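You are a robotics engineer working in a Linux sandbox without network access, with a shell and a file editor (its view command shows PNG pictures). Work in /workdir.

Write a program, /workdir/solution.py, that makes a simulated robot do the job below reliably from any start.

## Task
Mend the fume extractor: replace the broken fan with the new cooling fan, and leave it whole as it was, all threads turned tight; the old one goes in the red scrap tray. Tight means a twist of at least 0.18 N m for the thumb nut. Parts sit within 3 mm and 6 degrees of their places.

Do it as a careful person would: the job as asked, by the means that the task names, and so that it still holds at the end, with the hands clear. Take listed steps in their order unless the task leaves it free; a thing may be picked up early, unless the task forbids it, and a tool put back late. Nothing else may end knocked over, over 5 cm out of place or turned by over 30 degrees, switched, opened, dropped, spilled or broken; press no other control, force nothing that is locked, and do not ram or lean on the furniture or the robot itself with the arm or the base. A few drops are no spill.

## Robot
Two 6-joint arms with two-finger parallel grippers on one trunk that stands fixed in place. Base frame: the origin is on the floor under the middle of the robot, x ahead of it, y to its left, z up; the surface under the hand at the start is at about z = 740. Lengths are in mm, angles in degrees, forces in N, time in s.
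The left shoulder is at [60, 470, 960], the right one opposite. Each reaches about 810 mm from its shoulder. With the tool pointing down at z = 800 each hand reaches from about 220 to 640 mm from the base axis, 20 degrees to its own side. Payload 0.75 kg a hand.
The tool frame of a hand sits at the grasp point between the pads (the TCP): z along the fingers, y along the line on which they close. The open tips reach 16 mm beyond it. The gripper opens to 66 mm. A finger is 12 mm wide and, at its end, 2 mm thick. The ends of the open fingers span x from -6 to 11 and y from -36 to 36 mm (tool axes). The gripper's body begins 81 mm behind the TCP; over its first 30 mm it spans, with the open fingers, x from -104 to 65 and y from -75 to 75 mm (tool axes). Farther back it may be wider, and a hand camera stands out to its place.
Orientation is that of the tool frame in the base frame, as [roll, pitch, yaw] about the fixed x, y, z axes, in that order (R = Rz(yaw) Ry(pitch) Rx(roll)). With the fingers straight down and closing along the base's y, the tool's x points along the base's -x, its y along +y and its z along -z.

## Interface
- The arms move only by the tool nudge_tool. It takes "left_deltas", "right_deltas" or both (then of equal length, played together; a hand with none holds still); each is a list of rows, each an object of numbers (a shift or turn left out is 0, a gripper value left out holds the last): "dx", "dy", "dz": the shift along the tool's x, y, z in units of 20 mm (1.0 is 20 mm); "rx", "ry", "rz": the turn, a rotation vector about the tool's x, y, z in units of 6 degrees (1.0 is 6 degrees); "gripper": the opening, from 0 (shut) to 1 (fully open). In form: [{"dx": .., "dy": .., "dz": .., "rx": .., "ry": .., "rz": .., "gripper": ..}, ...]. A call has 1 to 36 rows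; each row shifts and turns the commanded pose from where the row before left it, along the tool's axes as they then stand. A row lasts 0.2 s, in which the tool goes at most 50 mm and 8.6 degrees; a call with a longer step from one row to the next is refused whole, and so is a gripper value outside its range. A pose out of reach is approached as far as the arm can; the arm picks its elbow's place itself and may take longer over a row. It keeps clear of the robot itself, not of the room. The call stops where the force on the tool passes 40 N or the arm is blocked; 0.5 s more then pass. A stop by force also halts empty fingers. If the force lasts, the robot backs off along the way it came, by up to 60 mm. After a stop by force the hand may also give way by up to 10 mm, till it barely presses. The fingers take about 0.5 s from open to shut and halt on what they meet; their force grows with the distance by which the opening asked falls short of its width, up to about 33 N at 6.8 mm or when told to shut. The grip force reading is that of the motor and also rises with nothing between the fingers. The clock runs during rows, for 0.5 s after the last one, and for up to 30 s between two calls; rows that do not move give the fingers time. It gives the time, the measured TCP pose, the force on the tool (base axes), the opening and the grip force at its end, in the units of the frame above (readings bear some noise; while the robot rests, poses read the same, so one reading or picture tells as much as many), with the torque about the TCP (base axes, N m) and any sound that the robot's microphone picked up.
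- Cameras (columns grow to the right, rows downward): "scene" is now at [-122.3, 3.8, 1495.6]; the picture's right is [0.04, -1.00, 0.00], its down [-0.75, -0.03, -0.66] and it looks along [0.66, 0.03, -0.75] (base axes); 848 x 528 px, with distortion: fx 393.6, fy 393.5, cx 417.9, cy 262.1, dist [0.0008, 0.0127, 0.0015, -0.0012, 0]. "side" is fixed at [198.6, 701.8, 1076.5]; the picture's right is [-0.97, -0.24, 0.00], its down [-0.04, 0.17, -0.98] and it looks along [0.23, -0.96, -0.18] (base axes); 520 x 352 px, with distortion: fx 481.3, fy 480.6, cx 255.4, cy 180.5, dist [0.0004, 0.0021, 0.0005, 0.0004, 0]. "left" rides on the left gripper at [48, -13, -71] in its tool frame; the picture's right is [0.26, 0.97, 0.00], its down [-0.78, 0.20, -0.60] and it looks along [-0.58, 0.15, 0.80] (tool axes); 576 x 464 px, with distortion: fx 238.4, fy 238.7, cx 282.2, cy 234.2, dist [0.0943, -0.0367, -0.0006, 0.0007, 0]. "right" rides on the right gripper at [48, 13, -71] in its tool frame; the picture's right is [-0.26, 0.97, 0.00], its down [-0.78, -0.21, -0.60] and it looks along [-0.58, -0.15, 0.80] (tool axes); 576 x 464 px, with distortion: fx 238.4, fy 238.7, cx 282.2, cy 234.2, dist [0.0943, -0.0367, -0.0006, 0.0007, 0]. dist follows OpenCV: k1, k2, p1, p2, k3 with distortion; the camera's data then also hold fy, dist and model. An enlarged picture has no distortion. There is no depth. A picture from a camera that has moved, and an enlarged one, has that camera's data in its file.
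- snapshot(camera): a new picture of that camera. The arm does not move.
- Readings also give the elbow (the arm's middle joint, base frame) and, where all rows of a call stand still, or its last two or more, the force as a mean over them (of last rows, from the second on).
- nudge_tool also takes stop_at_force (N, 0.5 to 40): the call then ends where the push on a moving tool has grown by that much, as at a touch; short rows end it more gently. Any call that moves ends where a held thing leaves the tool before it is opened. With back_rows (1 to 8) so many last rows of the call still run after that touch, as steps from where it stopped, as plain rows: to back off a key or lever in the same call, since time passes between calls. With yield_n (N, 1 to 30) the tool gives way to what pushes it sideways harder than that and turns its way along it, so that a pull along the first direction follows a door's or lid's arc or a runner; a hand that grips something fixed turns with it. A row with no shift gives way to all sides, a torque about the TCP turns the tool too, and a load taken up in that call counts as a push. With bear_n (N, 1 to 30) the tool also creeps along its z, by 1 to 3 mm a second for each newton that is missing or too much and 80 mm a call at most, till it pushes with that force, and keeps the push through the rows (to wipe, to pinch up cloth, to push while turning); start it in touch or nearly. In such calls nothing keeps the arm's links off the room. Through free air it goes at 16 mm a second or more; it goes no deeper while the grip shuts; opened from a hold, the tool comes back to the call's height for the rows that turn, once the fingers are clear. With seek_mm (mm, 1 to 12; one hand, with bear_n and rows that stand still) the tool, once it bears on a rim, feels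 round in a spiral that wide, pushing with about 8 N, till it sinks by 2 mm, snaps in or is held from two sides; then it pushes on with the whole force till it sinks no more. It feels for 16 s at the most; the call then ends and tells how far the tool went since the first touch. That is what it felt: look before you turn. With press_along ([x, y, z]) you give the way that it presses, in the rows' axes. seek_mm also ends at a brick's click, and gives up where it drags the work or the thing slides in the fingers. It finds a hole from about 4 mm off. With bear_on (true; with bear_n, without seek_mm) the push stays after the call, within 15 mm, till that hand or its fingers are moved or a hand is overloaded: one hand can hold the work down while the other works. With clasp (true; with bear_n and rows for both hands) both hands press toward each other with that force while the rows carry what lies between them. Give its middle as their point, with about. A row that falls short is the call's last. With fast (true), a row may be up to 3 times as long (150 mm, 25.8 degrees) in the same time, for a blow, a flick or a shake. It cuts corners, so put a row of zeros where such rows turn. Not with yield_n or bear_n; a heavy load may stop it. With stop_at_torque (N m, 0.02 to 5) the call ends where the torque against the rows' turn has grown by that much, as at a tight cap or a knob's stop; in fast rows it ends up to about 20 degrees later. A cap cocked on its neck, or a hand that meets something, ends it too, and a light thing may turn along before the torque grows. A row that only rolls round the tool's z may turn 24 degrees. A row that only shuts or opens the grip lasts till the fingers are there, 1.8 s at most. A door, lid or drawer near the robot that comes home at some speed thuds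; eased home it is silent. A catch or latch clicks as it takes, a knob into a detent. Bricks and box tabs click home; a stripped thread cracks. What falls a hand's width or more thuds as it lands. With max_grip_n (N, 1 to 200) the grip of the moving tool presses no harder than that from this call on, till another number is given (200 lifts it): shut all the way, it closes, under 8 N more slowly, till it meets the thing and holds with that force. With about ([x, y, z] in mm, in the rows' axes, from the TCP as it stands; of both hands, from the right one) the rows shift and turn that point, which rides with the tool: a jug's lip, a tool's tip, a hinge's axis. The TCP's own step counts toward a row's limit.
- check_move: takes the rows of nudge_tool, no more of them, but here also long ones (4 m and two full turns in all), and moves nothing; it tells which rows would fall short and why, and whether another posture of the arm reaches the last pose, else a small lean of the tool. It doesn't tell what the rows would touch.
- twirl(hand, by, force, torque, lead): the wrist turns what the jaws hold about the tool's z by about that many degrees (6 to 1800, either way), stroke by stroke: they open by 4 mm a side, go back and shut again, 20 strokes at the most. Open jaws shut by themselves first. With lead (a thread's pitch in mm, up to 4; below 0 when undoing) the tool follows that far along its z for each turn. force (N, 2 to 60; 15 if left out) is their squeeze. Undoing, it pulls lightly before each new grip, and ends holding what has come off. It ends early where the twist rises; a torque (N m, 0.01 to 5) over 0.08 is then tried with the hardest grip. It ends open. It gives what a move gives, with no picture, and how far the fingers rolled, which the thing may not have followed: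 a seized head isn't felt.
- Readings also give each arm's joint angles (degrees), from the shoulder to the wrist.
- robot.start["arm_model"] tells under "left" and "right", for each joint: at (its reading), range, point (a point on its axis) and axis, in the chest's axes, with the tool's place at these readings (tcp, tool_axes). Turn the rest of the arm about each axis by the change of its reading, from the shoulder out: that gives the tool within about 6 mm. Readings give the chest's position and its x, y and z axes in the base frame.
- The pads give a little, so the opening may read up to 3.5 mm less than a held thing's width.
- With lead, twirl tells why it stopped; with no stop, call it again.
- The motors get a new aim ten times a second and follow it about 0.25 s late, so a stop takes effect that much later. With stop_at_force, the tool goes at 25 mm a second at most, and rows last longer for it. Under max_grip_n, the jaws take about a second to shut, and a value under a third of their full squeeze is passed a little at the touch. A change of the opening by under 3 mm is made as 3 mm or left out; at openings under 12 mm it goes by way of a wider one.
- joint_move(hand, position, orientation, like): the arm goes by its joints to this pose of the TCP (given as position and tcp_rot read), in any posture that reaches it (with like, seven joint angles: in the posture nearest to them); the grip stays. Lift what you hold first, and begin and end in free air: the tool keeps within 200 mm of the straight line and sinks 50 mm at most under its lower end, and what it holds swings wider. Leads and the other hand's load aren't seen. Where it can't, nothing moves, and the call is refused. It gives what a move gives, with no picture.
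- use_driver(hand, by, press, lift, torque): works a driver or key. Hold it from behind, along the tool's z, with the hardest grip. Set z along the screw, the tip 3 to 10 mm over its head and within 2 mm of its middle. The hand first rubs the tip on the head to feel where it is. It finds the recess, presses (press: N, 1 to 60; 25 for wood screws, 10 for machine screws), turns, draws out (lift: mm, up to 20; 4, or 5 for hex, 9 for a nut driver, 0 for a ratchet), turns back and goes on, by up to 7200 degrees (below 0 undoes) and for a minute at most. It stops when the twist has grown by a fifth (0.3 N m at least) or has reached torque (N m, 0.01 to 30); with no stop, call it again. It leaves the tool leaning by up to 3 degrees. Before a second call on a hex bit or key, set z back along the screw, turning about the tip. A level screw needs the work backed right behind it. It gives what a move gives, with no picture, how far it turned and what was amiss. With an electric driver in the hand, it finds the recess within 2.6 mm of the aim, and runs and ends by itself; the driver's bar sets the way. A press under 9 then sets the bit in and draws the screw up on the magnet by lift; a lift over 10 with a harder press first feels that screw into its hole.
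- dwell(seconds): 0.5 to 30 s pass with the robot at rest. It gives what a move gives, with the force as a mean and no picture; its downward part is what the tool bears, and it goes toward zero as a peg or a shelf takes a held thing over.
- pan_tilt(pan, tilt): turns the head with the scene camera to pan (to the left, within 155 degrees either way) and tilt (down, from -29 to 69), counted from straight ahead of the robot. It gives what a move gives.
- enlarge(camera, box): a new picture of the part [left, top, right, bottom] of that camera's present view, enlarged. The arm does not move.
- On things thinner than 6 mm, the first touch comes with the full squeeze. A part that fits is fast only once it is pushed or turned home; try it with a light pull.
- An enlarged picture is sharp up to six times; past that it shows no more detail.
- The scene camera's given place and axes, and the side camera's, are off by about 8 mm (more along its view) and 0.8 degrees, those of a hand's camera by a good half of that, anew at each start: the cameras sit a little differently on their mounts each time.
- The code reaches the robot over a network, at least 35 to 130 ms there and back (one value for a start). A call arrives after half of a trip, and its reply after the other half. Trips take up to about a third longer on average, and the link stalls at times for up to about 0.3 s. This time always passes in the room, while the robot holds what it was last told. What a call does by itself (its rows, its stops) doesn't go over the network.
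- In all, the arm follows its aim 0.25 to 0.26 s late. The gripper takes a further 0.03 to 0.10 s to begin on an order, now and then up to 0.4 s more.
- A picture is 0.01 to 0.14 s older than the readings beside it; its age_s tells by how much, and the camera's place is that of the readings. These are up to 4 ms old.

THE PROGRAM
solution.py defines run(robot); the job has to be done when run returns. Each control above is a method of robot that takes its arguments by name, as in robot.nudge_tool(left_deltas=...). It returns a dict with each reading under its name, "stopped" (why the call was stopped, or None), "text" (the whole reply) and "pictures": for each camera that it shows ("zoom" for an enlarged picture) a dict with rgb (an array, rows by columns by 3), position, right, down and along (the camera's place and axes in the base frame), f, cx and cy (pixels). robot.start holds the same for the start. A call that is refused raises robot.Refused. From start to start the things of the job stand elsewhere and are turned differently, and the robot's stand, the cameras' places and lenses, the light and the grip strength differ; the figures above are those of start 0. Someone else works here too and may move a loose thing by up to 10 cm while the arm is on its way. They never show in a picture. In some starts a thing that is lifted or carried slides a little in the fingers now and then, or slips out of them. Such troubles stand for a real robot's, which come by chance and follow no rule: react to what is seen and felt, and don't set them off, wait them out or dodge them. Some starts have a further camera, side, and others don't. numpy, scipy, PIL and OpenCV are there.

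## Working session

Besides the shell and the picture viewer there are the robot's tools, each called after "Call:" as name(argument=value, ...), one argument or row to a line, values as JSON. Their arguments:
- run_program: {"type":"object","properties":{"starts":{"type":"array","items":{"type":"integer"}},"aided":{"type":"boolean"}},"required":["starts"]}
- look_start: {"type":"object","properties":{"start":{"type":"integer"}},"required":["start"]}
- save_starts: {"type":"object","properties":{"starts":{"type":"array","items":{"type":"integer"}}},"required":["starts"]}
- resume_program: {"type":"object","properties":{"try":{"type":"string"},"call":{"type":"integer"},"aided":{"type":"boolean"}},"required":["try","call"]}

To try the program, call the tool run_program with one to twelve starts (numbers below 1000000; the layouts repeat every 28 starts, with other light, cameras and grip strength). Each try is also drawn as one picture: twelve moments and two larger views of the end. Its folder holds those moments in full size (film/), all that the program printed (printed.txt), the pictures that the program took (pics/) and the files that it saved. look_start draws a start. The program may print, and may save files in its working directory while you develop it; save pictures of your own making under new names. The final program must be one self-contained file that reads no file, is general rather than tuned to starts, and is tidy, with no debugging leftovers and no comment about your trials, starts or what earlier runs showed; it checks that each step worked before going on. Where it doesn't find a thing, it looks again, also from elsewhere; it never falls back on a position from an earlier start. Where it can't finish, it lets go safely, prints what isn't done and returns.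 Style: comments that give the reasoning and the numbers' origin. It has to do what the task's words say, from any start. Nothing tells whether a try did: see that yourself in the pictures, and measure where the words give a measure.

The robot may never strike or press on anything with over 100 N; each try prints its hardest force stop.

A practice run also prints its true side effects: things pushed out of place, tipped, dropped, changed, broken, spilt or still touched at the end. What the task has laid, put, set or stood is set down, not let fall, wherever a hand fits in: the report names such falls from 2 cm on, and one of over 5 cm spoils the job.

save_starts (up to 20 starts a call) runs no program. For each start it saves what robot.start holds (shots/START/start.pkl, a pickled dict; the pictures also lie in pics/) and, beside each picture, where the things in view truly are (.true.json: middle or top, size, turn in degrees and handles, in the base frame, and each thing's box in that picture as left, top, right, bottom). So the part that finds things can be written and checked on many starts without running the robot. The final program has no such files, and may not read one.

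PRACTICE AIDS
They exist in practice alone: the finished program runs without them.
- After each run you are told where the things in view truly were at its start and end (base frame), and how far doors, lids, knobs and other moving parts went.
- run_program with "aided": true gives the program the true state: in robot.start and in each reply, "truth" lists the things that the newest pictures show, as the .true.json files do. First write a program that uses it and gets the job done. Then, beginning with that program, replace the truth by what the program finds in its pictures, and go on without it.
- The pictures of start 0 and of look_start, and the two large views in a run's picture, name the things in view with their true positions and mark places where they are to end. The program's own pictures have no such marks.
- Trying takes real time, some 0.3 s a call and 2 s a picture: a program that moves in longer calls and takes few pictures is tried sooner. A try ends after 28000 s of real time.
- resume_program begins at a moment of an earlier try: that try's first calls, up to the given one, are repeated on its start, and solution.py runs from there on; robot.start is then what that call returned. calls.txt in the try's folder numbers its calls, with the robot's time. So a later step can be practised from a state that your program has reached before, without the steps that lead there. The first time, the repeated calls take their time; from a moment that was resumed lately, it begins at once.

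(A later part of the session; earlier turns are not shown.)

```bash
cd /workdir; cat dev/p1_geom.py dev/p2_vision.py
```

```text
import cv2
import numpy as np
from scipy.spatial import ConvexHull
from scipy.spatial.transform import Rotation

# ----------------------------------------------------------------------------------------------
# Frames. A pose is a 4 x 4 matrix; lengths are in mm, angles in degrees unless a name says "rad".
# ----------------------------------------------------------------------------------------------


def frame(rot=None, pos=(0, 0, 0)):
    T = np.eye(4)
    if rot is not None:
        T[:3, :3] = rot
    T[:3, 3] = pos
    return T


def shift(x=0.0, y=0.0, z=0.0):
    return frame(pos=(x, y, z))


def turn(axes, angles):
    return frame(Rotation.from_euler(axes, angles, degrees=True).as_matrix())


def upright(pos, yaw):
    return shift(*pos) @ turn("z", yaw)


def inv(T):
    return frame(T[:3, :3].T, -T[:3, :3].T @ T[:3, 3])


def apply(T, points):
    return np.asarray(points, float) @ T[:3, :3].T + T[:3, 3]


def levelled(T, z):
    return upright((T[0, 3], T[1, 3], z), yaw_of(T))


def between(A, B, share):
    return frame((A @ untwist(share * twist(inv(A) @ B)))[:3, :3], A[:3, 3] + share * (B[:3, 3] - A[:3, 3]))


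def twist(T):
    """A small pose as six numbers: its shift, then its rotation vector in radians."""
    return np.r_[T[:3, 3], Rotation.from_matrix(T[:3, :3]).as_rotvec()]


def untwist(v):
    return frame(Rotation.from_rotvec(v[3:]).as_matrix(), v[:3])


def yaw_of(T):
    return float(np.degrees(np.arctan2(T[1, 0], T[0, 0])))


def tilt_of(T):
    """Angle between the pose's z axis and the vertical, whichever way it points."""
    return float(np.degrees(np.arccos(min(1.0, abs(T[2, 2])))))


def angle_of(T):
    return float(np.degrees(np.linalg.norm(twist(T)[3:])))


def wrap(angle, period=360.0):
    return (angle + period / 2) % period - period / 2


def norm(v):
    return float(np.linalg.norm(v))


def unit(v):
    v = np.asarray(v, float)
    return v / np.maximum(np.linalg.norm(v, axis=-1, keepdims=True), 1e-9)


# ----------------------------------------------------------------------------------------------
# Pictures and the fitting of shapes to their edges
# ----------------------------------------------------------------------------------------------

# Each edge of a shape says how its inner side differs from its outer one, as weights on the
# logarithms of red, green and blue. Such differences don't depend on brightness or colour cast.
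DARK = (-1 / 3, -1 / 3, -1 / 3)
LIGHT = (1 / 3, 1 / 3, 1 / 3)
DULL = (0.0, 0.0, -1.0)  # black against grey as well as against blue
BLUE = (-1.0, 0.0, 1.0)
WARM = (1.0, 0.0, -1.0)
YELLOW = (0.4, 0.6, -1.0)
RED = (1.0, -1.0, 0.0)
UP = np.array([0.0, 0.0, 1.0])


class View:
    """One picture with its lens and the best guess of its camera's pose."""

    def __init__(self, picture):
        self.rgb = np.asarray(picture["rgb"])
        self.f = np.array([picture["f"], picture.get("fy", picture["f"])], float)
        self.c = np.array([picture["cx"], picture["cy"]], float)
        self.dist = np.array(picture["dist"] if picture.get("dist") is not None else [0] * 5, float)
        axes = np.stack([picture["right"], picture["down"], picture["along"]], 1)
        self.pose = frame(Rotation.from_matrix(axes).as_matrix(), picture["position"])
        self.smooth = cv2.GaussianBlur(self.rgb.astype(np.float32), (0, 0), 0.8)
        self.size = np.array(self.rgb.shape[1::-1], float)
        self.hiders = []  # (shape, pose in the camera's frame) of what may stand in the way

    def lens(self, points):
        """Pixels of points that are given in the camera's frame."""
        z = np.maximum(points[..., 2], 1.0)
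        x, y = np.clip(points[..., 0] / z, -2, 2), np.clip(points[..., 1] / z, -2, 2)
        k1, k2, p1, p2, k3 = self.dist
        r2 = np.minimum(x * x + y * y, 2.6)  # the polynomial folds back outside the picture
        s = 1 + r2 * (k1 + r2 * (k2 + r2 * k3))
        u = x * s + 2 * p1 * x * y + p2 * (r2 + 2 * x * x)
        v = y * s + p1 * (r2 + 2 * y * y) + 2 * p2 * x * y
        return np.stack([u, v], -1) * self.f + self.c

    def project(self, points):
        return self.lens(apply(inv(self.pose), points))

    def rays(self, pixels):
        """Directions in the camera's frame."""
        K = np.array([[self.f[0], 0, self.c[0]], [0, self.f[1], self.c[1]], [0, 0, 1]])
        xy = cv2.undistortPoints(np.asarray(pixels, float).reshape(-1, 1, 2), K, self.dist)[:, 0]
        return np.c_[xy, np.ones(len(xy))]

    def on_level(self, pixels, z):
        rays = self.rays(pixels) @ self.pose[:3, :3].T
        return self.pose[:3, 3] + rays * ((z - self.pose[2, 3]) / np.minimum(rays[:, 2], -1e-3))[:, None]

    def inside(self, pixels, margin=0.0):
        return np.all((pixels >= margin) & (pixels <= self.size - 1 - margin), axis=-1)

    def hidden(self, points):
        """Which of these points (in the camera's frame) lie behind something that is known."""
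        hidden = np.zeros(len(points), bool)
        for other, place in self.hiders:
            hidden |= other.hides(inv(place)[:3, 3], apply(inv(place), points), 0.0)
        return hidden

    def shows(self, points):
        points = apply(inv(self.pose), points)
        return (points[:, 2] > 15) & self.inside(self.lens(points), 1) & ~self.hidden(points)

    def tones(self, points):
        """Logarithms of red, green and blue where these points lie; 12 keeps the grain in black down."""
        return np.log(self.colours(self.project(points)) + 12)

    def colours(self, pixels):
        pixels = np.asarray(pixels, np.float32)
        grid = pixels.reshape(-1, pixels.shape[-2], 2)
        out = cv2.remap(self.smooth, grid, None, cv2.INTER_LINEAR, borderMode=cv2.BORDER_REPLICATE)
        return out.reshape(pixels.shape[:-1] + (3,))


def outline(half_x, half_y, radius, step, centre=(0, 0)):
    """Points and outward normals round a rectangle with rounded corners (or round a circle)."""
    points, normals = [], []
    for k, (sx, sy) in enumerate(((1, 1), (-1, 1), (-1, -1), (1, -1))):
        corner = np.array([sx * (half_x - radius), sy * (half_y - radius)])
        count = max(2, int(round(radius * np.pi / 2 / step)))
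        for a in (k + (np.arange(count) + 0.5) / count) * np.pi / 2:
            normals.append([np.cos(a), np.sin(a)])
            points.append(corner + radius * np.array(normals[-1]))
        side = np.array([np.cos((k + 1) * np.pi / 2), np.sin((k + 1) * np.pi / 2)])
        length = 2 * ((half_y if k % 2 else half_x) - radius)
        count = int(round(length / step))
        for s in (np.arange(count) + 0.5) / max(count, 1) * length:
            normals.append(side)
            points.append(corner + radius * side + s * np.array([-side[1], side[0]]))
    return np.array(points) + centre, np.array(normals)


def along_line(start, end, step):
    count = max(1, int(round(norm(np.subtract(end, start)) / step)))
    return np.add(start, np.outer((np.arange(count) + 0.5) / count, np.subtract(end, start)))


class Shape:
    """The edges by which a thing is known in a picture, and the convex blocks that it fills."""

    def __init__(self):
        # A row: point, direction, a step to the inner side, the normal of the face on that side,
        # the contrast, and how many mm the true edge may lie off the drawn one.
        self.edges = np.zeros((0, 16))
        # The same for round bars, with their radius as a 17th number: their two side lines
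        # depend on where they are seen from.
        self.rods = np.zeros((0, 17))
        self.blocks = []  # each a set of planes: outward normal and distance
        self.tops = np.zeros((0, 3))  # points on its upper faces, which a hand must keep clear of

    def add(self, points, along, inward, face, contrast, slack):
        columns = [np.broadcast_to(c, (len(points), 3)) for c in (points, along, inward, face, contrast)]
        self.edges = np.vstack([self.edges, np.hstack(columns + [np.full((len(points), 1), slack)])])

    def ring(self, half_x, half_y, radius, z, contrast, side="top", centre=(0, 0), step=4.0, slack=0.1):
        """A level outline. Its inner side is the flat "top", or the wall "above" or "below" it.

        A "rim" is that part of a top's outline which stands against the background."""
        xy, out = outline(half_x, half_y, radius, step, centre)
        out = np.c_[out, np.zeros(len(out))]
        inward, face = {"top": (-out, UP), "rim": (-out, -out), "above": (UP, out), "below": (-UP, out)}[side]
        self.add(np.c_[xy, np.full(len(xy), z)], np.cross(UP, out), inward, face, contrast, slack)

    def circle(self, radius, z, contrast, side="top", centre=(0, 0), step=3.0, slack=0.1):
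        self.ring(radius, radius, radius, z, contrast, side, centre, step, slack)

    def line(self, start, end, inward, face, contrast, step=3.0, slack=0.1):
        self.add(along_line(start, end, step), unit(np.subtract(end, start)), unit(inward), unit(face), contrast, slack)

    def rod(self, start, end, radius, contrast, step=3.0, slack=0.1):
        points = along_line(start, end, step)
        rest = np.r_[unit(np.subtract(end, start)), np.zeros(6), contrast, slack, radius]
        self.rods = np.vstack([self.rods, np.c_[points, np.tile(rest, (len(points), 1))]])

    def block(self, half_x, half_y, radius, z0, z1, centre=(0, 0)):
        a = np.arange(16) * np.pi / 8
        out = np.c_[np.cos(a), np.sin(a)]
        reach = np.abs(out) @ [half_x - radius, half_y - radius] + radius + out @ np.array(centre, float)
        self.blocks.append(np.vstack([np.c_[out, np.zeros(16), reach], [0, 0, 1, z1], [0, 0, -1, -z0]]))
        for inset in np.arange(0, min(half_x, half_y), 14.0):
            xy = outline(half_x - inset, half_y - inset, max(radius - inset, 0), 12.0, centre)[0]
            self.tops = np.vstack([self.tops, np.c_[xy, np.full(len(xy), z1)]])

    def hull(self, points):
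        self.blocks.append(np.unique(ConvexHull(points).equations.round(6), axis=0) * [1, 1, 1, -1])

    def grown(self, by):
        """Its blocks alone, larger by so many mm all round."""
        shape = Shape()
        shape.blocks = [planes + [0, 0, 0, by] for planes in self.blocks]
        return shape

    def clearance(self, poses, points):
        """For each of its poses, about how far its blocks stay from the points."""
        if len(points) == 0:
            return np.full(len(poses), np.inf)
        local = (points - poses[:, None, :3, 3]) @ poses[:, :3, :3]
        return np.min([(local @ planes[:, :3].T - planes[:, 3]).max(2).min(1) for planes in self.blocks], 0)

    def joined(self, other, pose=np.eye(4)):
        """This shape with another one that stands at `pose` in it."""
        both, edges, rods = Shape(), other.edges.copy(), other.rods.copy()
        for rows in (edges, rods):
            rows[:, :12] = (rows[:, :12].reshape(-1, 3) @ pose[:3, :3].T).reshape(-1, 12)
            rows[:, :3] += pose[:3, 3]
        both.edges, both.rods = np.vstack([self.edges, edges]), np.vstack([self.rods, rods])
        both.blocks = self.blocks + [(planes * [1, 1, 1, -1]) @ inv(pose) * [1, 1, 1, -1] for planes in other.blocks]
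        both.tops = np.vstack([self.tops, apply(pose, other.tops)])
        return both

    def edges_from(self, eye):
        rows = [self.edges]
        to_eye, along, radius = eye - self.rods[:, :3], self.rods[:, 3:6], self.rods[:, 16:]
        across = to_eye - along * np.sum(to_eye * along, 1, keepdims=True)
        near = np.minimum(radius / np.maximum(np.linalg.norm(across, axis=1, keepdims=True), 1e-6), 0.9)
        for sign in (-1, 1):
            out = near * unit(across) + sign * np.sqrt(1 - near ** 2) * np.cross(along, unit(across))
            rows.append(np.c_[self.rods[:, :3] + radius * out, along, -out, unit(across), self.rods[:, 12:16]])
        rows = np.vstack(rows)
        # a face that is seen at under 7 degrees is too narrow to give a clean edge
        return rows[np.sum(unit(eye - rows[:, :3]) * rows[:, 9:12], 1) > 0.12]

    def hides(self, eye, points, grown):
        """Which points can't be seen from the eye, with the blocks grown by so many mm."""
        hidden = np.zeros(len(points), bool)
        for planes in self.blocks:
            room = planes[:, 3] + grown - points @ planes[:, :3].T
            rate = (eye - points) @ planes[:, :3].T
            t = room / np.where(np.abs(rate) < 1e-9, 1e-9, rate)
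            enter = np.max(np.where(rate < -1e-9, t, 0), 1)
            leave = np.min(np.where(rate < -1e-9, 1, t), 1)
            hidden |= enter < np.minimum(leave, 1)
        return hidden


def visible_edges(view, shape, seen, margin=3.0):
    """The shape's edges that the view shows when the shape stands at `seen` in the camera's frame.

    Gives their points in the camera's frame, their pixels, their normals in the picture (pointing
    to the inner side), contrasts and slacks."""
    eye = inv(seen)[:3, 3]
    rows = shape.edges_from(eye)
    rows = rows[~shape.hides(eye, rows[:, :3], -0.35)]
    points = apply(seen, rows[:, :3])
    pixels = view.lens(points)
    keep = (points[:, 2] > 15) & view.inside(pixels, margin) & ~view.hidden(points)
    rows, points, pixels = rows[keep], points[keep], pixels[keep]
    along = unit(view.lens(points + 0.1 * rows[:, 3:6] @ seen[:3, :3].T) - pixels)
    inward = view.lens(points + 0.1 * rows[:, 6:9] @ seen[:3, :3].T) - pixels
    normals = np.c_[-along[:, 1], along[:, 0]]
    normals *= np.where(np.sum(normals * inward, 1) < 0, -1, 1)[:, None]
    return points, pixels, normals, rows[:, 12:15], rows[:, 15]


def edge_candidates(view, pixels, normals, contrasts, reach):
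    """Up to three edges of the right kind within `reach` pixels along each normal.

    Gives their offsets in pixels and their strengths (0 where there is none)."""
    span = int(np.ceil(reach)) + 4
    steps = np.arange(-span, span + 1.0)
    along = np.c_[-normals[:, 1], normals[:, 0]]
    line = pixels[:, None] + steps[:, None] * normals[:, None]
    colour = sum(view.colours(line + k * along[:, None]) for k in (-1.2, 0, 1.2)) / 3
    tone = np.einsum("nsc,nc->ns", np.log(colour + 12), contrasts)
    rise = np.zeros_like(tone)
    rise[:, 2:-2] = tone[:, 4:] - tone[:, :-4]
    # The place comes from the plain colour gradient, since the logarithm would pull it to the dark side.
    slope = np.zeros_like(tone)
    slope[:, 1:-1] = np.linalg.norm(colour[:, 2:] - colour[:, :-2], axis=2)
    peak = np.zeros(tone.shape, bool)
    peak[:, 1:-1] = (slope[:, 1:-1] >= slope[:, :-2]) & (slope[:, 1:-1] > slope[:, 2:])
    strength = np.where(peak & (rise > 0.09) & (np.abs(steps) <= span - 4) & view.inside(line, 1), rise, 0)
    best = np.clip(np.argsort(-strength, 1)[:, :3], 1, 2 * span - 1)
    before, at, after = (np.take_along_axis(slope, best + k, 1) for k in (-1, 0, 1))
    fraction = np.clip(0.5 * (before - after) / np.minimum(before - 2 * at + after, -1e-6), -0.5, 0.5)
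    strength = np.take_along_axis(strength, best, 1)
    return steps[best] + fraction, np.where(strength > 0.3 * strength[:, :1], strength, 0)


class Fit:
    """What a fit found: the pose, the share of visible edges that matched, and its firmness."""

    def __init__(self, pose, share=0.0, count=0, information=np.zeros((6, 6))):
        self.pose, self.share, self.count, self.information = pose, share, count, information


def fit_shape(view, shape, guess, spread, reaches, prior=None):
    """Move the shape from `guess` (base frame) till its edges lie on those in the view.

    spread: how far (three mm, three degrees, in the shape's axes) the pose may lie from `prior`.
    reaches: how many mm around each edge is searched, round by round."""
    pose, prior = guess, guess if prior is None else prior
    stiffness = np.diag(1 / np.maximum(np.r_[spread[:3], np.radians(spread[3:])], 1e-4) ** 2)
    for reach in reaches:
        seen = inv(view.pose) @ pose
        points, pixels, normals, contrasts, slack = visible_edges(view, shape, seen)
        if len(points) < 12:
            return Fit(pose)
        scale = view.f[0] / np.median(points[:, 2])
        window, noise = max(reach * scale, 2.5), np.hypot(0.35, slack * scale)
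        offsets, strengths = edge_candidates(view, pixels, normals, contrasts, window)
        local = apply(inv(seen), points)
        moves = [np.broadcast_to(e, local.shape) for e in np.eye(3)] + [np.cross(e, local) / 50 for e in np.eye(3)]
        slopes = [np.sum((view.lens(points + 0.05 * m @ seen[:3, :3].T) - pixels) * normals, 1) / 0.05 for m in moves]
        slopes = np.stack(slopes, 1) * [1, 1, 1, 50, 50, 50]
        step, away = np.zeros(6), twist(inv(prior) @ pose)
        for width in (1.0, 0.7, 0.5, 0.35, 0.25):
            # Each sample pulls toward its nearest candidate, the less the farther off that is.
            limit = np.maximum(window * width * 1.3, 3.5 * noise)
            misses = np.where(strengths > 0, offsets - (slopes @ step)[:, None], 1e6)
            miss = np.take_along_axis(misses, np.argmin(np.abs(misses), 1)[:, None], 1)[:, 0]
            weights = np.maximum(1 - (miss / limit) ** 2, 0) ** 2 / np.maximum(noise, limit / 5) ** 2
            weights *= 0.25  # neighbouring samples share their errors
            information = slopes.T @ (weights[:, None] * slopes)
            step += np.linalg.solve(information + stiffness, slopes.T @ (weights * miss) - stiffness @ (away + step))
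        pose = pose @ untwist(step)
    matched = np.abs(miss) < 3 * noise
    return Fit(pose, float(matched.mean()), int(matched.sum()), information)


def slide_shape(view, shape, guess, reach):
    """Slide the shape's picture by up to `reach` mm to where most edges fit; gives pose and score."""
    seen = inv(view.pose) @ guess
    points, pixels, normals, contrasts, _ = visible_edges(view, shape, seen)
    if len(points) < 8:
        return guess, 0.0
    pick = np.linspace(0, len(points) - 1, min(len(points), 160)).astype(int)
    pixels, normals, contrasts = pixels[pick], normals[pick], contrasts[pick]
    middle = points.mean(0)
    scale = view.f[0] / middle[2]
    gap = max(2.0, reach * scale / 14)
    steps = np.arange(-14, 15) * min(gap, reach * scale / 14)
    slides = np.stack(np.meshgrid(steps, steps), -1).reshape(-1, 2)
    at = pixels[:, None] + slides
    rise = np.log((view.colours(at + gap * normals[:, None]) + 12) / (view.colours(at - gap * normals[:, None]) + 12))
    scores = np.clip(np.einsum("nsc,nc->ns", rise, contrasts), -0.3, 0.5).mean(0) / 0.5
    best = np.argmax(scores)
    before, after = unit(view.rays(view.lens(middle) + np.array([[0, 0], slides[best]])))
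    return view.pose @ untwist(np.r_[0, 0, 0, np.cross(before, after)]) @ seen, float(scores[best])
```

```bash
cd /workdir; cat dev/p3_kin.py dev/p4_shapes.py dev/p5_hand.py
```

```text
# ----------------------------------------------------------------------------------------------
# Arm kinematics
# ----------------------------------------------------------------------------------------------


class Chain:
    """Forward and inverse kinematics of one arm, from robot.start["arm_model"]."""

    def __init__(self, model, chest):
        self.used = [k for k, (low, high) in enumerate(model["range"]) if high > low]
        self.home = np.array(model["at"], float)[self.used]
        self.range = np.array(model["range"], float)[self.used]
        self.points = apply(chest, np.array(model["point"], float)[self.used])
        self.axes = unit(np.array(model["axis"], float)[self.used] @ chest[:3, :3].T)
        axes = Rotation.from_matrix(np.array(model["tool_axes"], float).T).as_matrix()
        self.tool = chest @ frame(axes, model["tcp"])

    def joints(self, q):
        """The tool's pose, and each joint's point and axis."""
        turns = Rotation.from_rotvec(self.axes * np.radians(q - self.home)[:, None]).as_matrix()
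        T, points, axes = np.eye(4), [], []
        for rot, point, axis in zip(turns, self.points, self.axes):
            points.append(apply(T, point))
            axes.append(T[:3, :3] @ axis)
            T = T @ frame(rot, point - rot @ point)
        return T @ self.tool, np.array(points), np.array(axes)

    def pose(self, q):
        return self.joints(q)[0]

    def solve(self, goal, q):
        """Joint angles near q that give this pose, or None where there are none."""
        q = np.array(q, float)
        for _ in range(60):
            T, points, axes = self.joints(q)
            miss = np.r_[goal[:3, 3] - T[:3, 3], 200 * twist(goal @ inv(T))[3:]]
            if norm(miss) < 0.01:
                return q
            J = np.vstack([np.cross(axes, T[:3, 3] - points).T, 200 * axes.T])
            step = np.degrees(np.linalg.solve(J.T @ J + np.eye(6), J.T @ miss))
            q += step * min(1.0, 20 / max(np.abs(step).max(), 1e-9))
            q = np.clip(q, self.range[:, 0], self.range[:, 1])
        return None


# ----------------------------------------------------------------------------------------------
# The things. Sizes were measured in close pictures. Each frame has its origin under the middle
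# of the thing, z up, and x along its length.
# ----------------------------------------------------------------------------------------------

BOARD_Z = 748.0  # the bench at 740 and the 8 mm parts board on it
DECK_Z = 40.0  # top of the extractor's base, where the fans and the shroud stand
STACK_H = 47.0  # shroud 24, filter 13, grille 10
STUD_X, STUD_TOP = 65.0, 99.0
FAN_X, FAN_H = 25.5, 20.0
SIDES = (-1, 1)
SQUARE = ((1, 1), (-1, 1), (-1, -1), (1, -1))
NUT_H, NUT_R = 14.0, 12.5
TRAY_FLOOR = 4.0
BOARD_HALF = np.array([320.0, 150.0])
TIP = 16.0  # the fingertips reach this far beyond the TCP


def make_base():
    shape = Shape()
    # a 180 x 84 mm box with edges rounded to 4 mm
    for z in (36.0, 5.0):
        for s in (-1, 1):
            shape.rod((-86, 38 * s, z), (86, 38 * s, z), 4, BLUE, 4, 0.15 if z > 20 else 0.7)
            shape.rod((86 * s, -38, z), (86 * s, 38, z), 4, BLUE, 4, 0.15 if z > 20 else 0.7)
    corners = [(86 * sx, 38 * sy, z) for sx in (-1, 1) for sy in (-1, 1) for z in (5.0, 36.0)]
    for low, high in zip(corners[::2], corners[1::2]):
        shape.rod(low, high, 4, BLUE, 4, 0.15)
    shape.block(90, 42, 4, 0, DECK_Z)
    ways = unit([w for w in np.ndindex(3, 3, 3) if w != (1, 1, 1)] - np.ones(3))
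    shape.blocks[0] = np.c_[ways, np.max(ways @ np.transpose(corners), 1) + 3.9]
    for side in SIDES:
        shape.circle(21.5, DECK_Z, DULL, centre=(side * FAN_X, 0))  # the vent under a fan
        shape.block(3, 3, 3, DECK_Z, STUD_TOP, centre=(side * STUD_X, 0))
    return shape


def make_stack(slots=True):
    """Shroud, filter and grille, one on the other."""
    shape = Shape()
    shape.ring(76, 29, 5.7, 0, WARM, "above", slack=0.15)
    shape.ring(76, 29, 5.7, 24, WARM, "below")
    shape.ring(76, 29, 5.7, 37, BLUE, "above")
    shape.ring(76, 29, 5.7, STACK_H, BLUE, slack=0.15)
    for k in range(12 if slots else 0):
        shape.ring(2.87, 22.76, 2.87, STACK_H, DARK, centre=((k - 5.5) * 8.594, 0), step=6)
    shape.block(76, 29, 5.7, 0, STACK_H)
    return shape


def make_nut():
    shape = Shape()
    shape.circle(NUT_R, NUT_H, YELLOW, step=2)
    shape.circle(3.3, NUT_H, DARK, step=1.3)
    shape.rod((0, 0, 4), (0, 0, NUT_H), NUT_R, YELLOW, 2, 0.25)
    shape.block(NUT_R - 0.2, NUT_R - 0.2, NUT_R - 0.2, 3, NUT_H)
    return shape


def make_fan(white=True):
    shape = Shape()
    shape.ring(25, 25, 3.5, FAN_H, DULL, "rim", step=3)
    shape.ring(25, 25, 3.5, FAN_H, DARK, "below", step=3)
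    shape.ring(25, 25, 3.5, 0, DARK, "above", step=3, slack=0.3)
    shape.circle(23.05, FAN_H, DARK, step=3)
    for sx, sy in SQUARE:
        shape.circle(2.0, FAN_H, DARK, centre=(20 * sx, 20 * sy), step=1.2)
        shape.rod((21.5 * sx, 21.5 * sy, 1), (21.5 * sx, 21.5 * sy, FAN_H - 1), 3.5, DULL)
    if white:
        shape.circle(10.25, 18.25, LIGHT, slack=0.2)
    shape.block(25, 25, 3.5, 0, 18.25)
    return shape


def make_tray():
    shape = Shape()
    shape.ring(55, 50, 9, 30, RED, "rim", step=5, slack=0.6)
    shape.ring(54, 49, 9, 0, RED, "above", step=5, slack=1.2)
    for sx, sy in SQUARE:
        shape.rod((46 * sx, 41 * sy, 3), (46 * sx, 41 * sy, 27), 8.7, RED, 5, 1.0)
    shape.block(54, 49, 9, 0, TRAY_FLOOR)
    for s in SIDES:
        shape.block(2, 47, 2, 0, 29.5, centre=(52.5 * s, 0))
        shape.block(52, 2, 2, 0, 29.5, centre=(0, 47.5 * s))
    return shape


def make_board():
    """The parts board, which is less green than the mat; its frame lies in its top face."""
    shape = Shape()
    shape.ring(*BOARD_HALF, 12, 0, RED, "rim", step=12, slack=0.3)
    shape.ring(*BOARD_HALF, 12, -8, RED, "above", step=12, slack=0.5)
    return shape


def make_fingers(gap):
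    """The outline of both fingers as their own camera sees it, in the tool frame."""
    shape = Shape()
    for s in (-1, 1):
        def at(x, y, z):
            return np.array([x, s * (gap / 2 + y), z])
        face = (48, 0, -71)
        shape.line(at(7.9, 3.0, 14), at(12.75, 13.3, -10), (0, -s, 0), face, DARK, 2, 0.05)
        shape.line(at(6.0, -0.08, TIP), at(-0.8, -0.08, TIP), (0, s, -1), face, DARK, 0.6, 0.05)
        shape.line(at(-3.0, 0.12, 14), at(-13.05, 2.86, -14), (1, s, 0), face, DARK, 2, 0.05)
    return shape


def make_jaws(gap):
    """Blocks a little larger than the fingers."""
    shape = Shape()
    for s in SIDES:
        rims = ((TIP + 0.7, -3, 8.3, -0.7, 3), (-14, -14.5, 15, 2, 16.5), (-32, -21, 20, 3.5, 25))
        shape.hull([(x, s * (gap / 2 + y), z) for z, *xy in rims for x in xy[:2] for y in xy[2:]])
        shape.hull([(x, s * (gap / 2 + y), z) for x in (-25, 27) for y in (2, 32) for z in (-32, -81)])
    return shape


def make_gripper():
    """The gripper's body as the robot's data give it, and a housing round its camera."""
    shape = Shape()
    shape.hull([(x, y, z) for x in (-104, 65) for y in (-75, 75) for z in (-81, -230)])
    shape.hull([(x, y, z) for x in (25, 75) for y in (-35, 35) for z in (-52, -110)])
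    return shape


def nut_seat(side, lift=0.0):
    return shift(side * STUD_X, 0, DECK_Z + STACK_H + lift)


def fan_seat(side, lift=0.0):
    return shift(side * FAN_X, 0, DECK_Z + lift)


BASE, STACK, PLAIN_STACK, NUT = make_base(), make_stack(), make_stack(False), make_nut()
WHITE_FAN, ANY_FAN, TRAY, BOARD, GRIPPER = make_fan(), make_fan(False), make_tray(), make_board(), make_gripper()
STACK_SEAT = shift(z=DECK_Z)


# ----------------------------------------------------------------------------------------------
# One arm: where it truly is, and how it gets somewhere
# ----------------------------------------------------------------------------------------------

DOWN = turn("y", 180)  # the tool pointing down, its camera on the -x side
ROW_KEYS = ("dx", "dy", "dz", "rx", "ry", "rz")
ARM, WRIST = 605.0, 199.7  # from the shoulder to the wrist when stretched, and from there to the TCP
# Degrees by which each joint stays behind its command, measured by moving to and fro at 500 mm
# of reach: SAG whichever way it moved, DRAG in the way it moved.
SAG = np.array([0.0, -1.25, -0.37, 0.0, 0.0, 0.0])
DRAG = np.array([0.11, 0.93, 0.48, 0.17, 0.24, 0.12])
STIFFNESS = np.array([200.0, 200.0, 200.0, 40.0, 40.0, 10.0])  # N m per radian


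class Trouble(Exception):
    """A step did not go as planned."""


class Link:
    """The robot with its latest readings."""

    def __init__(self, robot):
        self.robot, self.state = robot, robot.start

    def call(self, name, **arguments):
        try:
            reply = getattr(self.robot, name)(**arguments)
        except self.robot.Refused as refusal:
            raise Trouble(f"{name} was refused: {refusal}") from None
        if "left_position" in reply:
            self.state = reply
        return reply

    def picture(self, camera, box=None):
        if box is None:
            return View(self.call("snapshot", camera=camera)["pictures"][camera])
        return View(self.call("enlarge", camera=camera, box=[int(round(b)) for b in box])["pictures"]["zoom"])


class Hand:
    def __init__(self, link, name):
        self.link, self.name, self.side = link, name, 1 if name == "left" else -1
        start = link.state
        chest = frame(np.array(start["chest axes"], float).T, start["chest position"])
        self.chain = Chain(start["arm_model"][name], chest)
        self.aim = self.chain.home.copy()  # the commanded pose, as joint angles
        self.mount = shift(48, -13 * self.side, -71) @ turn("xyz", [-36.64, 0, 90 - 14.84 * self.side])
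        # The true pose is that of the readings with six joint offsets (radians) and a shift (mm).
        self.error = np.zeros(9)
        self.doubt = np.diag(np.r_[np.radians([0.6, 0.6, 0.8, 2, 2, 3]), 15, 15, 6] ** 2)
        self.fixed_at = self.angles()
        self.sag, self.drag = np.zeros(6), np.ones(6)  # how this arm differs from SAG and DRAG

    def read(self, what):
        return self.link.state[f"{self.name}_{what}"]

    def angles(self):
        return np.array(self.read("joint angles"), float)[self.chain.used]

    def fine_angles(self):
        """The joint angles that go with the pose reading, which is the finer one in position."""
        q = self.chain.solve(self.reading(), self.angles())
        return self.angles() if q is None else q

    def gap(self):
        return float(self.read("finger_gap"))

    def reading(self):
        return shift(*self.read("position")) @ turn("xyz", self.read("tcp_rot"))

    def pose(self):
        """Where the tool truly is."""
        q = self.angles()
        true = shift(*self.error[6:]) @ self.chain.pose(q + np.degrees(self.error[:6]))
        return true @ inv(self.chain.pose(q)) @ self.reading()

    def wrist(self, goals):
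        """The way from the shoulder to the wrist, for one pose of the tool or many."""
        return goals[..., :3, 3] - WRIST * goals[..., :3, 2] - self.error[6:] - self.chain.points[1]

    def bearing(self, goals):
        wrist = self.wrist(goals)
        return np.degrees(np.arctan2(wrist[..., 1], wrist[..., 0]))

    def roll_at(self, goals):
        """About how far the last joint is turned from its middle."""
        return wrap(np.degrees(np.arctan2(-goals[..., 1, 0], -goals[..., 0, 0])) - self.bearing(goals))

    def slack(self, goals):
        """By how many mm the wrist stays within the stretched arm's length."""
        return ARM - np.linalg.norm(self.wrist(goals), axis=-1)

    def solve(self, goal):
        """The joint readings at which the tool is truly at `goal`."""
        guess = [-self.side * self.bearing(goal), 15, 75, 0, 90, np.clip(self.side * self.roll_at(goal), -170, 170)]
        q = self.chain.solve(shift(*-self.error[6:]) @ goal, guess) if self.slack(goal) > 3 else None
        if q is not None:
            q -= np.degrees(self.error[:6])
            if np.all((q > self.chain.range[:, 0] + 1) & (q < self.chain.range[:, 1] - 1)):
                return q
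        raise Trouble(f"the {self.name} hand can't reach {np.round(goal[:3, 3])}")

    def rows(self, start, end):
        """The rows from one command to the next, each with the command that it ends at."""
        step = twist(inv(self.chain.pose(start)) @ self.chain.pose(end))
        rolls = np.allclose(start[:5], end[:5], atol=1e-9)
        turned = max(np.degrees(norm(step[3:])), np.abs(end - start).max())
        aims = np.linspace(start, end, 1 + max(1, int(np.ceil(max(norm(step[:3]) / 45, turned / (23.5 if rolls else 8))))))
        for before, after in zip(aims, aims[1:]):
            step = twist(inv(self.chain.pose(before)) @ self.chain.pose(after))
            row = dict(zip(ROW_KEYS, map(float, np.r_[step[:3] / 20, np.degrees(step[3:]) / 6])))
            yield {"rz": row["rz"]} if rolls else row, after

    def play(self, path, opening=None, **options):
        """Command joint angles one after the other; a lone number in the path is a gap for the fingers.

        opening: a gap that they take on the way. Tells whether an asked-for stop on torque came."""
        plan, aim = [], self.aim
        for end in path:
            plan += [({"gripper": end / 66}, aim)] if np.isscalar(end) else self.rows(aim, end)
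            aim = plan[-1][1]
        if opening is not None:
            plan[0][0]["gripper"] = opening / 66
        for first in range(0, len(plan), 36):
            rows, aims = zip(*plan[first:first + 36])
            stopped = self.link.call("nudge_tool", **{f"{self.name}_deltas": list(rows)}, **options)["stopped"]
            self.aim = aims[-1]
            if stopped:
                self.rebase()
                if "torque" in stopped and "stop_at_torque" in options:
                    return True
                raise Trouble(f"the {self.name} hand was stopped: {stopped}")
        return False

    def line(self, start, end, step):
        """Joint angles along a straight line, in steps that fit a row."""
        A, B = self.chain.pose(start), self.chain.pose(end)
        poses = [self.chain.pose(q) for q in np.linspace(start, end, 5)]
        turned = sum(angle_of(inv(a) @ b) for a, b in zip(poses, poses[1:]))
        count = max(1, int(np.ceil(max(norm(B[:3, 3] - A[:3, 3]) / step, turned / 7.0))))
        path = []
        for share in np.arange(1, count + 1) / count:
            q = start + share * (end - start)
            straight = self.chain.solve(frame(self.chain.pose(q)[:3, :3], A[:3, 3] + share * (B[:3, 3] - A[:3, 3])), q)
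            path.append(q if straight is None else straight)
        return path

    def friction(self, q):
        """A joint comes to rest short of its command: by a sag, plus a drag in the way it moved."""
        _, points, _ = self.chain.joints(q)
        load = norm((points[4] - points[1])[:2]) / 500  # the shoulder's grows with the arm's lever
        return SAG * [1, load, 1, 1, 1, 1] + self.sag, DRAG * [1, load, 1, 1, 1, 1] * self.drag

    def rest(self):
        """The command that holds the arm where it is, with no joint pulling."""
        q = self.fine_angles()
        return q + self.friction(q)[0]

    def pushing(self, q, force):
        """What to add to the command so that the tool pushes with this force (N, base axes)."""
        T, points, axes = self.chain.joints(q)
        return np.degrees(np.cross(axes, T[:3, 3] - points) @ force / 1000 / STIFFNESS)

    def rebase(self):
        """Rows only add to the last command, so set that to a known pose."""
        self.aim = self.rest()
        pose = self.chain.pose(self.aim)
        self.link.call("joint_move", hand=self.name, position=pose[:3, 3].tolist(),
                       orientation=Rotation.from_matrix(pose[:3, :3]).as_euler("xyz", degrees=True).tolist(),
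                       like=[float(a) for a in self.read("joint angles")])

    def move(self, *goals, opening=None, step=30.0, force=None):
        """Go along straight lines, each joint commanded ahead by what its friction holds back.

        force: what the tool is to push with. Without one it touches nothing, so a miss tells of friction."""
        path, aims = [self.fine_angles()], []
        for goal in goals:
            first = len(path) - 1
            path += self.line(path[-1], self.solve(goal), step)
            for k in range(first + 1, len(path)):
                sag, drag = self.friction(path[k])
                heading = np.clip((path[k] - path[max(first, k - 8)]) / 0.08, -1, 1)
                aims.append(path[k] + sag + heading * drag + (0 if force is None else self.pushing(path[k], force)))
        self.play(aims + aims[-1:], opening)
        if force is None:
            short = np.clip(path[-1] - self.fine_angles(), -DRAG, DRAG)
            self.sag += 0.2 * short
            self.drag = np.clip(self.drag + 0.1 * heading * short / DRAG, 0.5, 1.6)

    def miss(self, goal):
        return self.pose()[:3, 3] - goal[:3, 3]

    def trim(self, goal):
        """Correct the last mm or two sideways by the wrist, whose short lever gives the finest steps."""
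        q = self.fine_angles()
        T, points, axes = self.chain.joints(q)
        slopes = np.vstack([np.cross(axes, T[:3, 3] - points).T[:2], axes.T[2:]])[:, 3:]
        change = np.zeros(6)
        change[3:] = np.degrees(np.linalg.solve(slopes, np.r_[-self.miss(goal)[:2], twist(goal @ inv(self.pose()))[5]]))
        sag, drag = self.friction(q)
        self.play([q + sag + change + np.clip(change / 0.08, -1, 1) * drag * 0.7] * 2)

    def place(self, goal, step=8.0, within=0.8, height=1.5, tries=4):
        """Move, and correct till the tool is so near sideways and in height."""
        for _ in range(tries):
            miss = self.miss(goal)
            if abs(miss[2]) > height or norm(miss[:2]) > 2.5 or angle_of(inv(goal) @ self.pose()) > 2:
                self.move(goal, step=step)
            elif norm(miss[:2]) > within:
                self.trim(goal)

    def rolled(self, aim, angle):
        """The command that rolls the tool about its z; a positive angle tightens a thread."""
        return aim - [0, 0, 0, 0, 0, self.side * angle]

    def view(self, box=None):
        view = self.link.picture(self.name, box)
        view.pose = self.pose() @ self.mount
        view.hiders = [(make_jaws(self.gap()), inv(self.mount))]
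        return view

    def find_fingers(self):
        """Learn how the camera sits on its mount from where it sees the open fingers."""
        view, fingers = self.view([150, 110, 430, 300]), make_fingers(self.gap())
        view.pose, view.hiders = self.mount, []
        guess = slide_shape(view, fingers, np.eye(4), 13)[0]
        fit = fit_shape(view, fingers, guess, [5, 5, 5, 0.4, 0.4, 0.4], (4, 3, 2, 1, 0.6, 0.5), np.eye(4))
        if fit.share > 0.5:
            self.mount = inv(fit.pose) @ self.mount
        return fit.share > 0.5

    def fix(self, view, expected, doubt, fit):
        """A thing was expected here, within `doubt` (three mm, three degrees), and seen at fit.pose.

        Shares the difference between the arm's error and the thing (a Kalman step); gives its new pose."""
        q = self.angles()
        moved = min(1.0, 0.15 + np.abs(q - self.fixed_at).max() / 25)
        # The joints' play and sag change with the posture; the wrist's play is about 1.3 degrees.
        self.doubt += np.diag(np.r_[np.radians([0.25, 0.25, 0.3, 0.7, 0.7, 0.5]), 1, 1, 1] ** 2) * moved ** 2
        _, points, axes = self.chain.joints(q + np.degrees(self.error[:6]))
        back = expected[:3, :3].T
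        slopes = np.zeros((6, 9))
        slopes[:3, :6] = back @ np.cross(axes, expected[:3, 3] - self.error[6:] - points).T
        slopes[3:, :6] = back @ axes.T
        slopes[:3, 6:] = back
        loose = np.diag(np.r_[doubt[:3], np.radians(doubt[3:])] ** 2)
        weight = fit.information @ np.linalg.inv(np.eye(6) + loose @ fit.information)
        self.doubt = np.linalg.inv(np.linalg.inv(self.doubt) + slopes.T @ weight @ slopes)
        seen, before, step = inv(view.pose) @ fit.pose, self.error.copy(), np.zeros(9)
        for _ in range(4):
            miss = twist(inv(expected) @ self.pose() @ self.mount @ seen) - slopes @ step
            step = -self.doubt @ slopes.T @ weight @ miss
            self.error = before + step
        self.fixed_at, view.pose = q, self.pose() @ self.mount
        return expected @ untwist(loose @ weight @ twist(inv(expected) @ view.pose @ seen))
```

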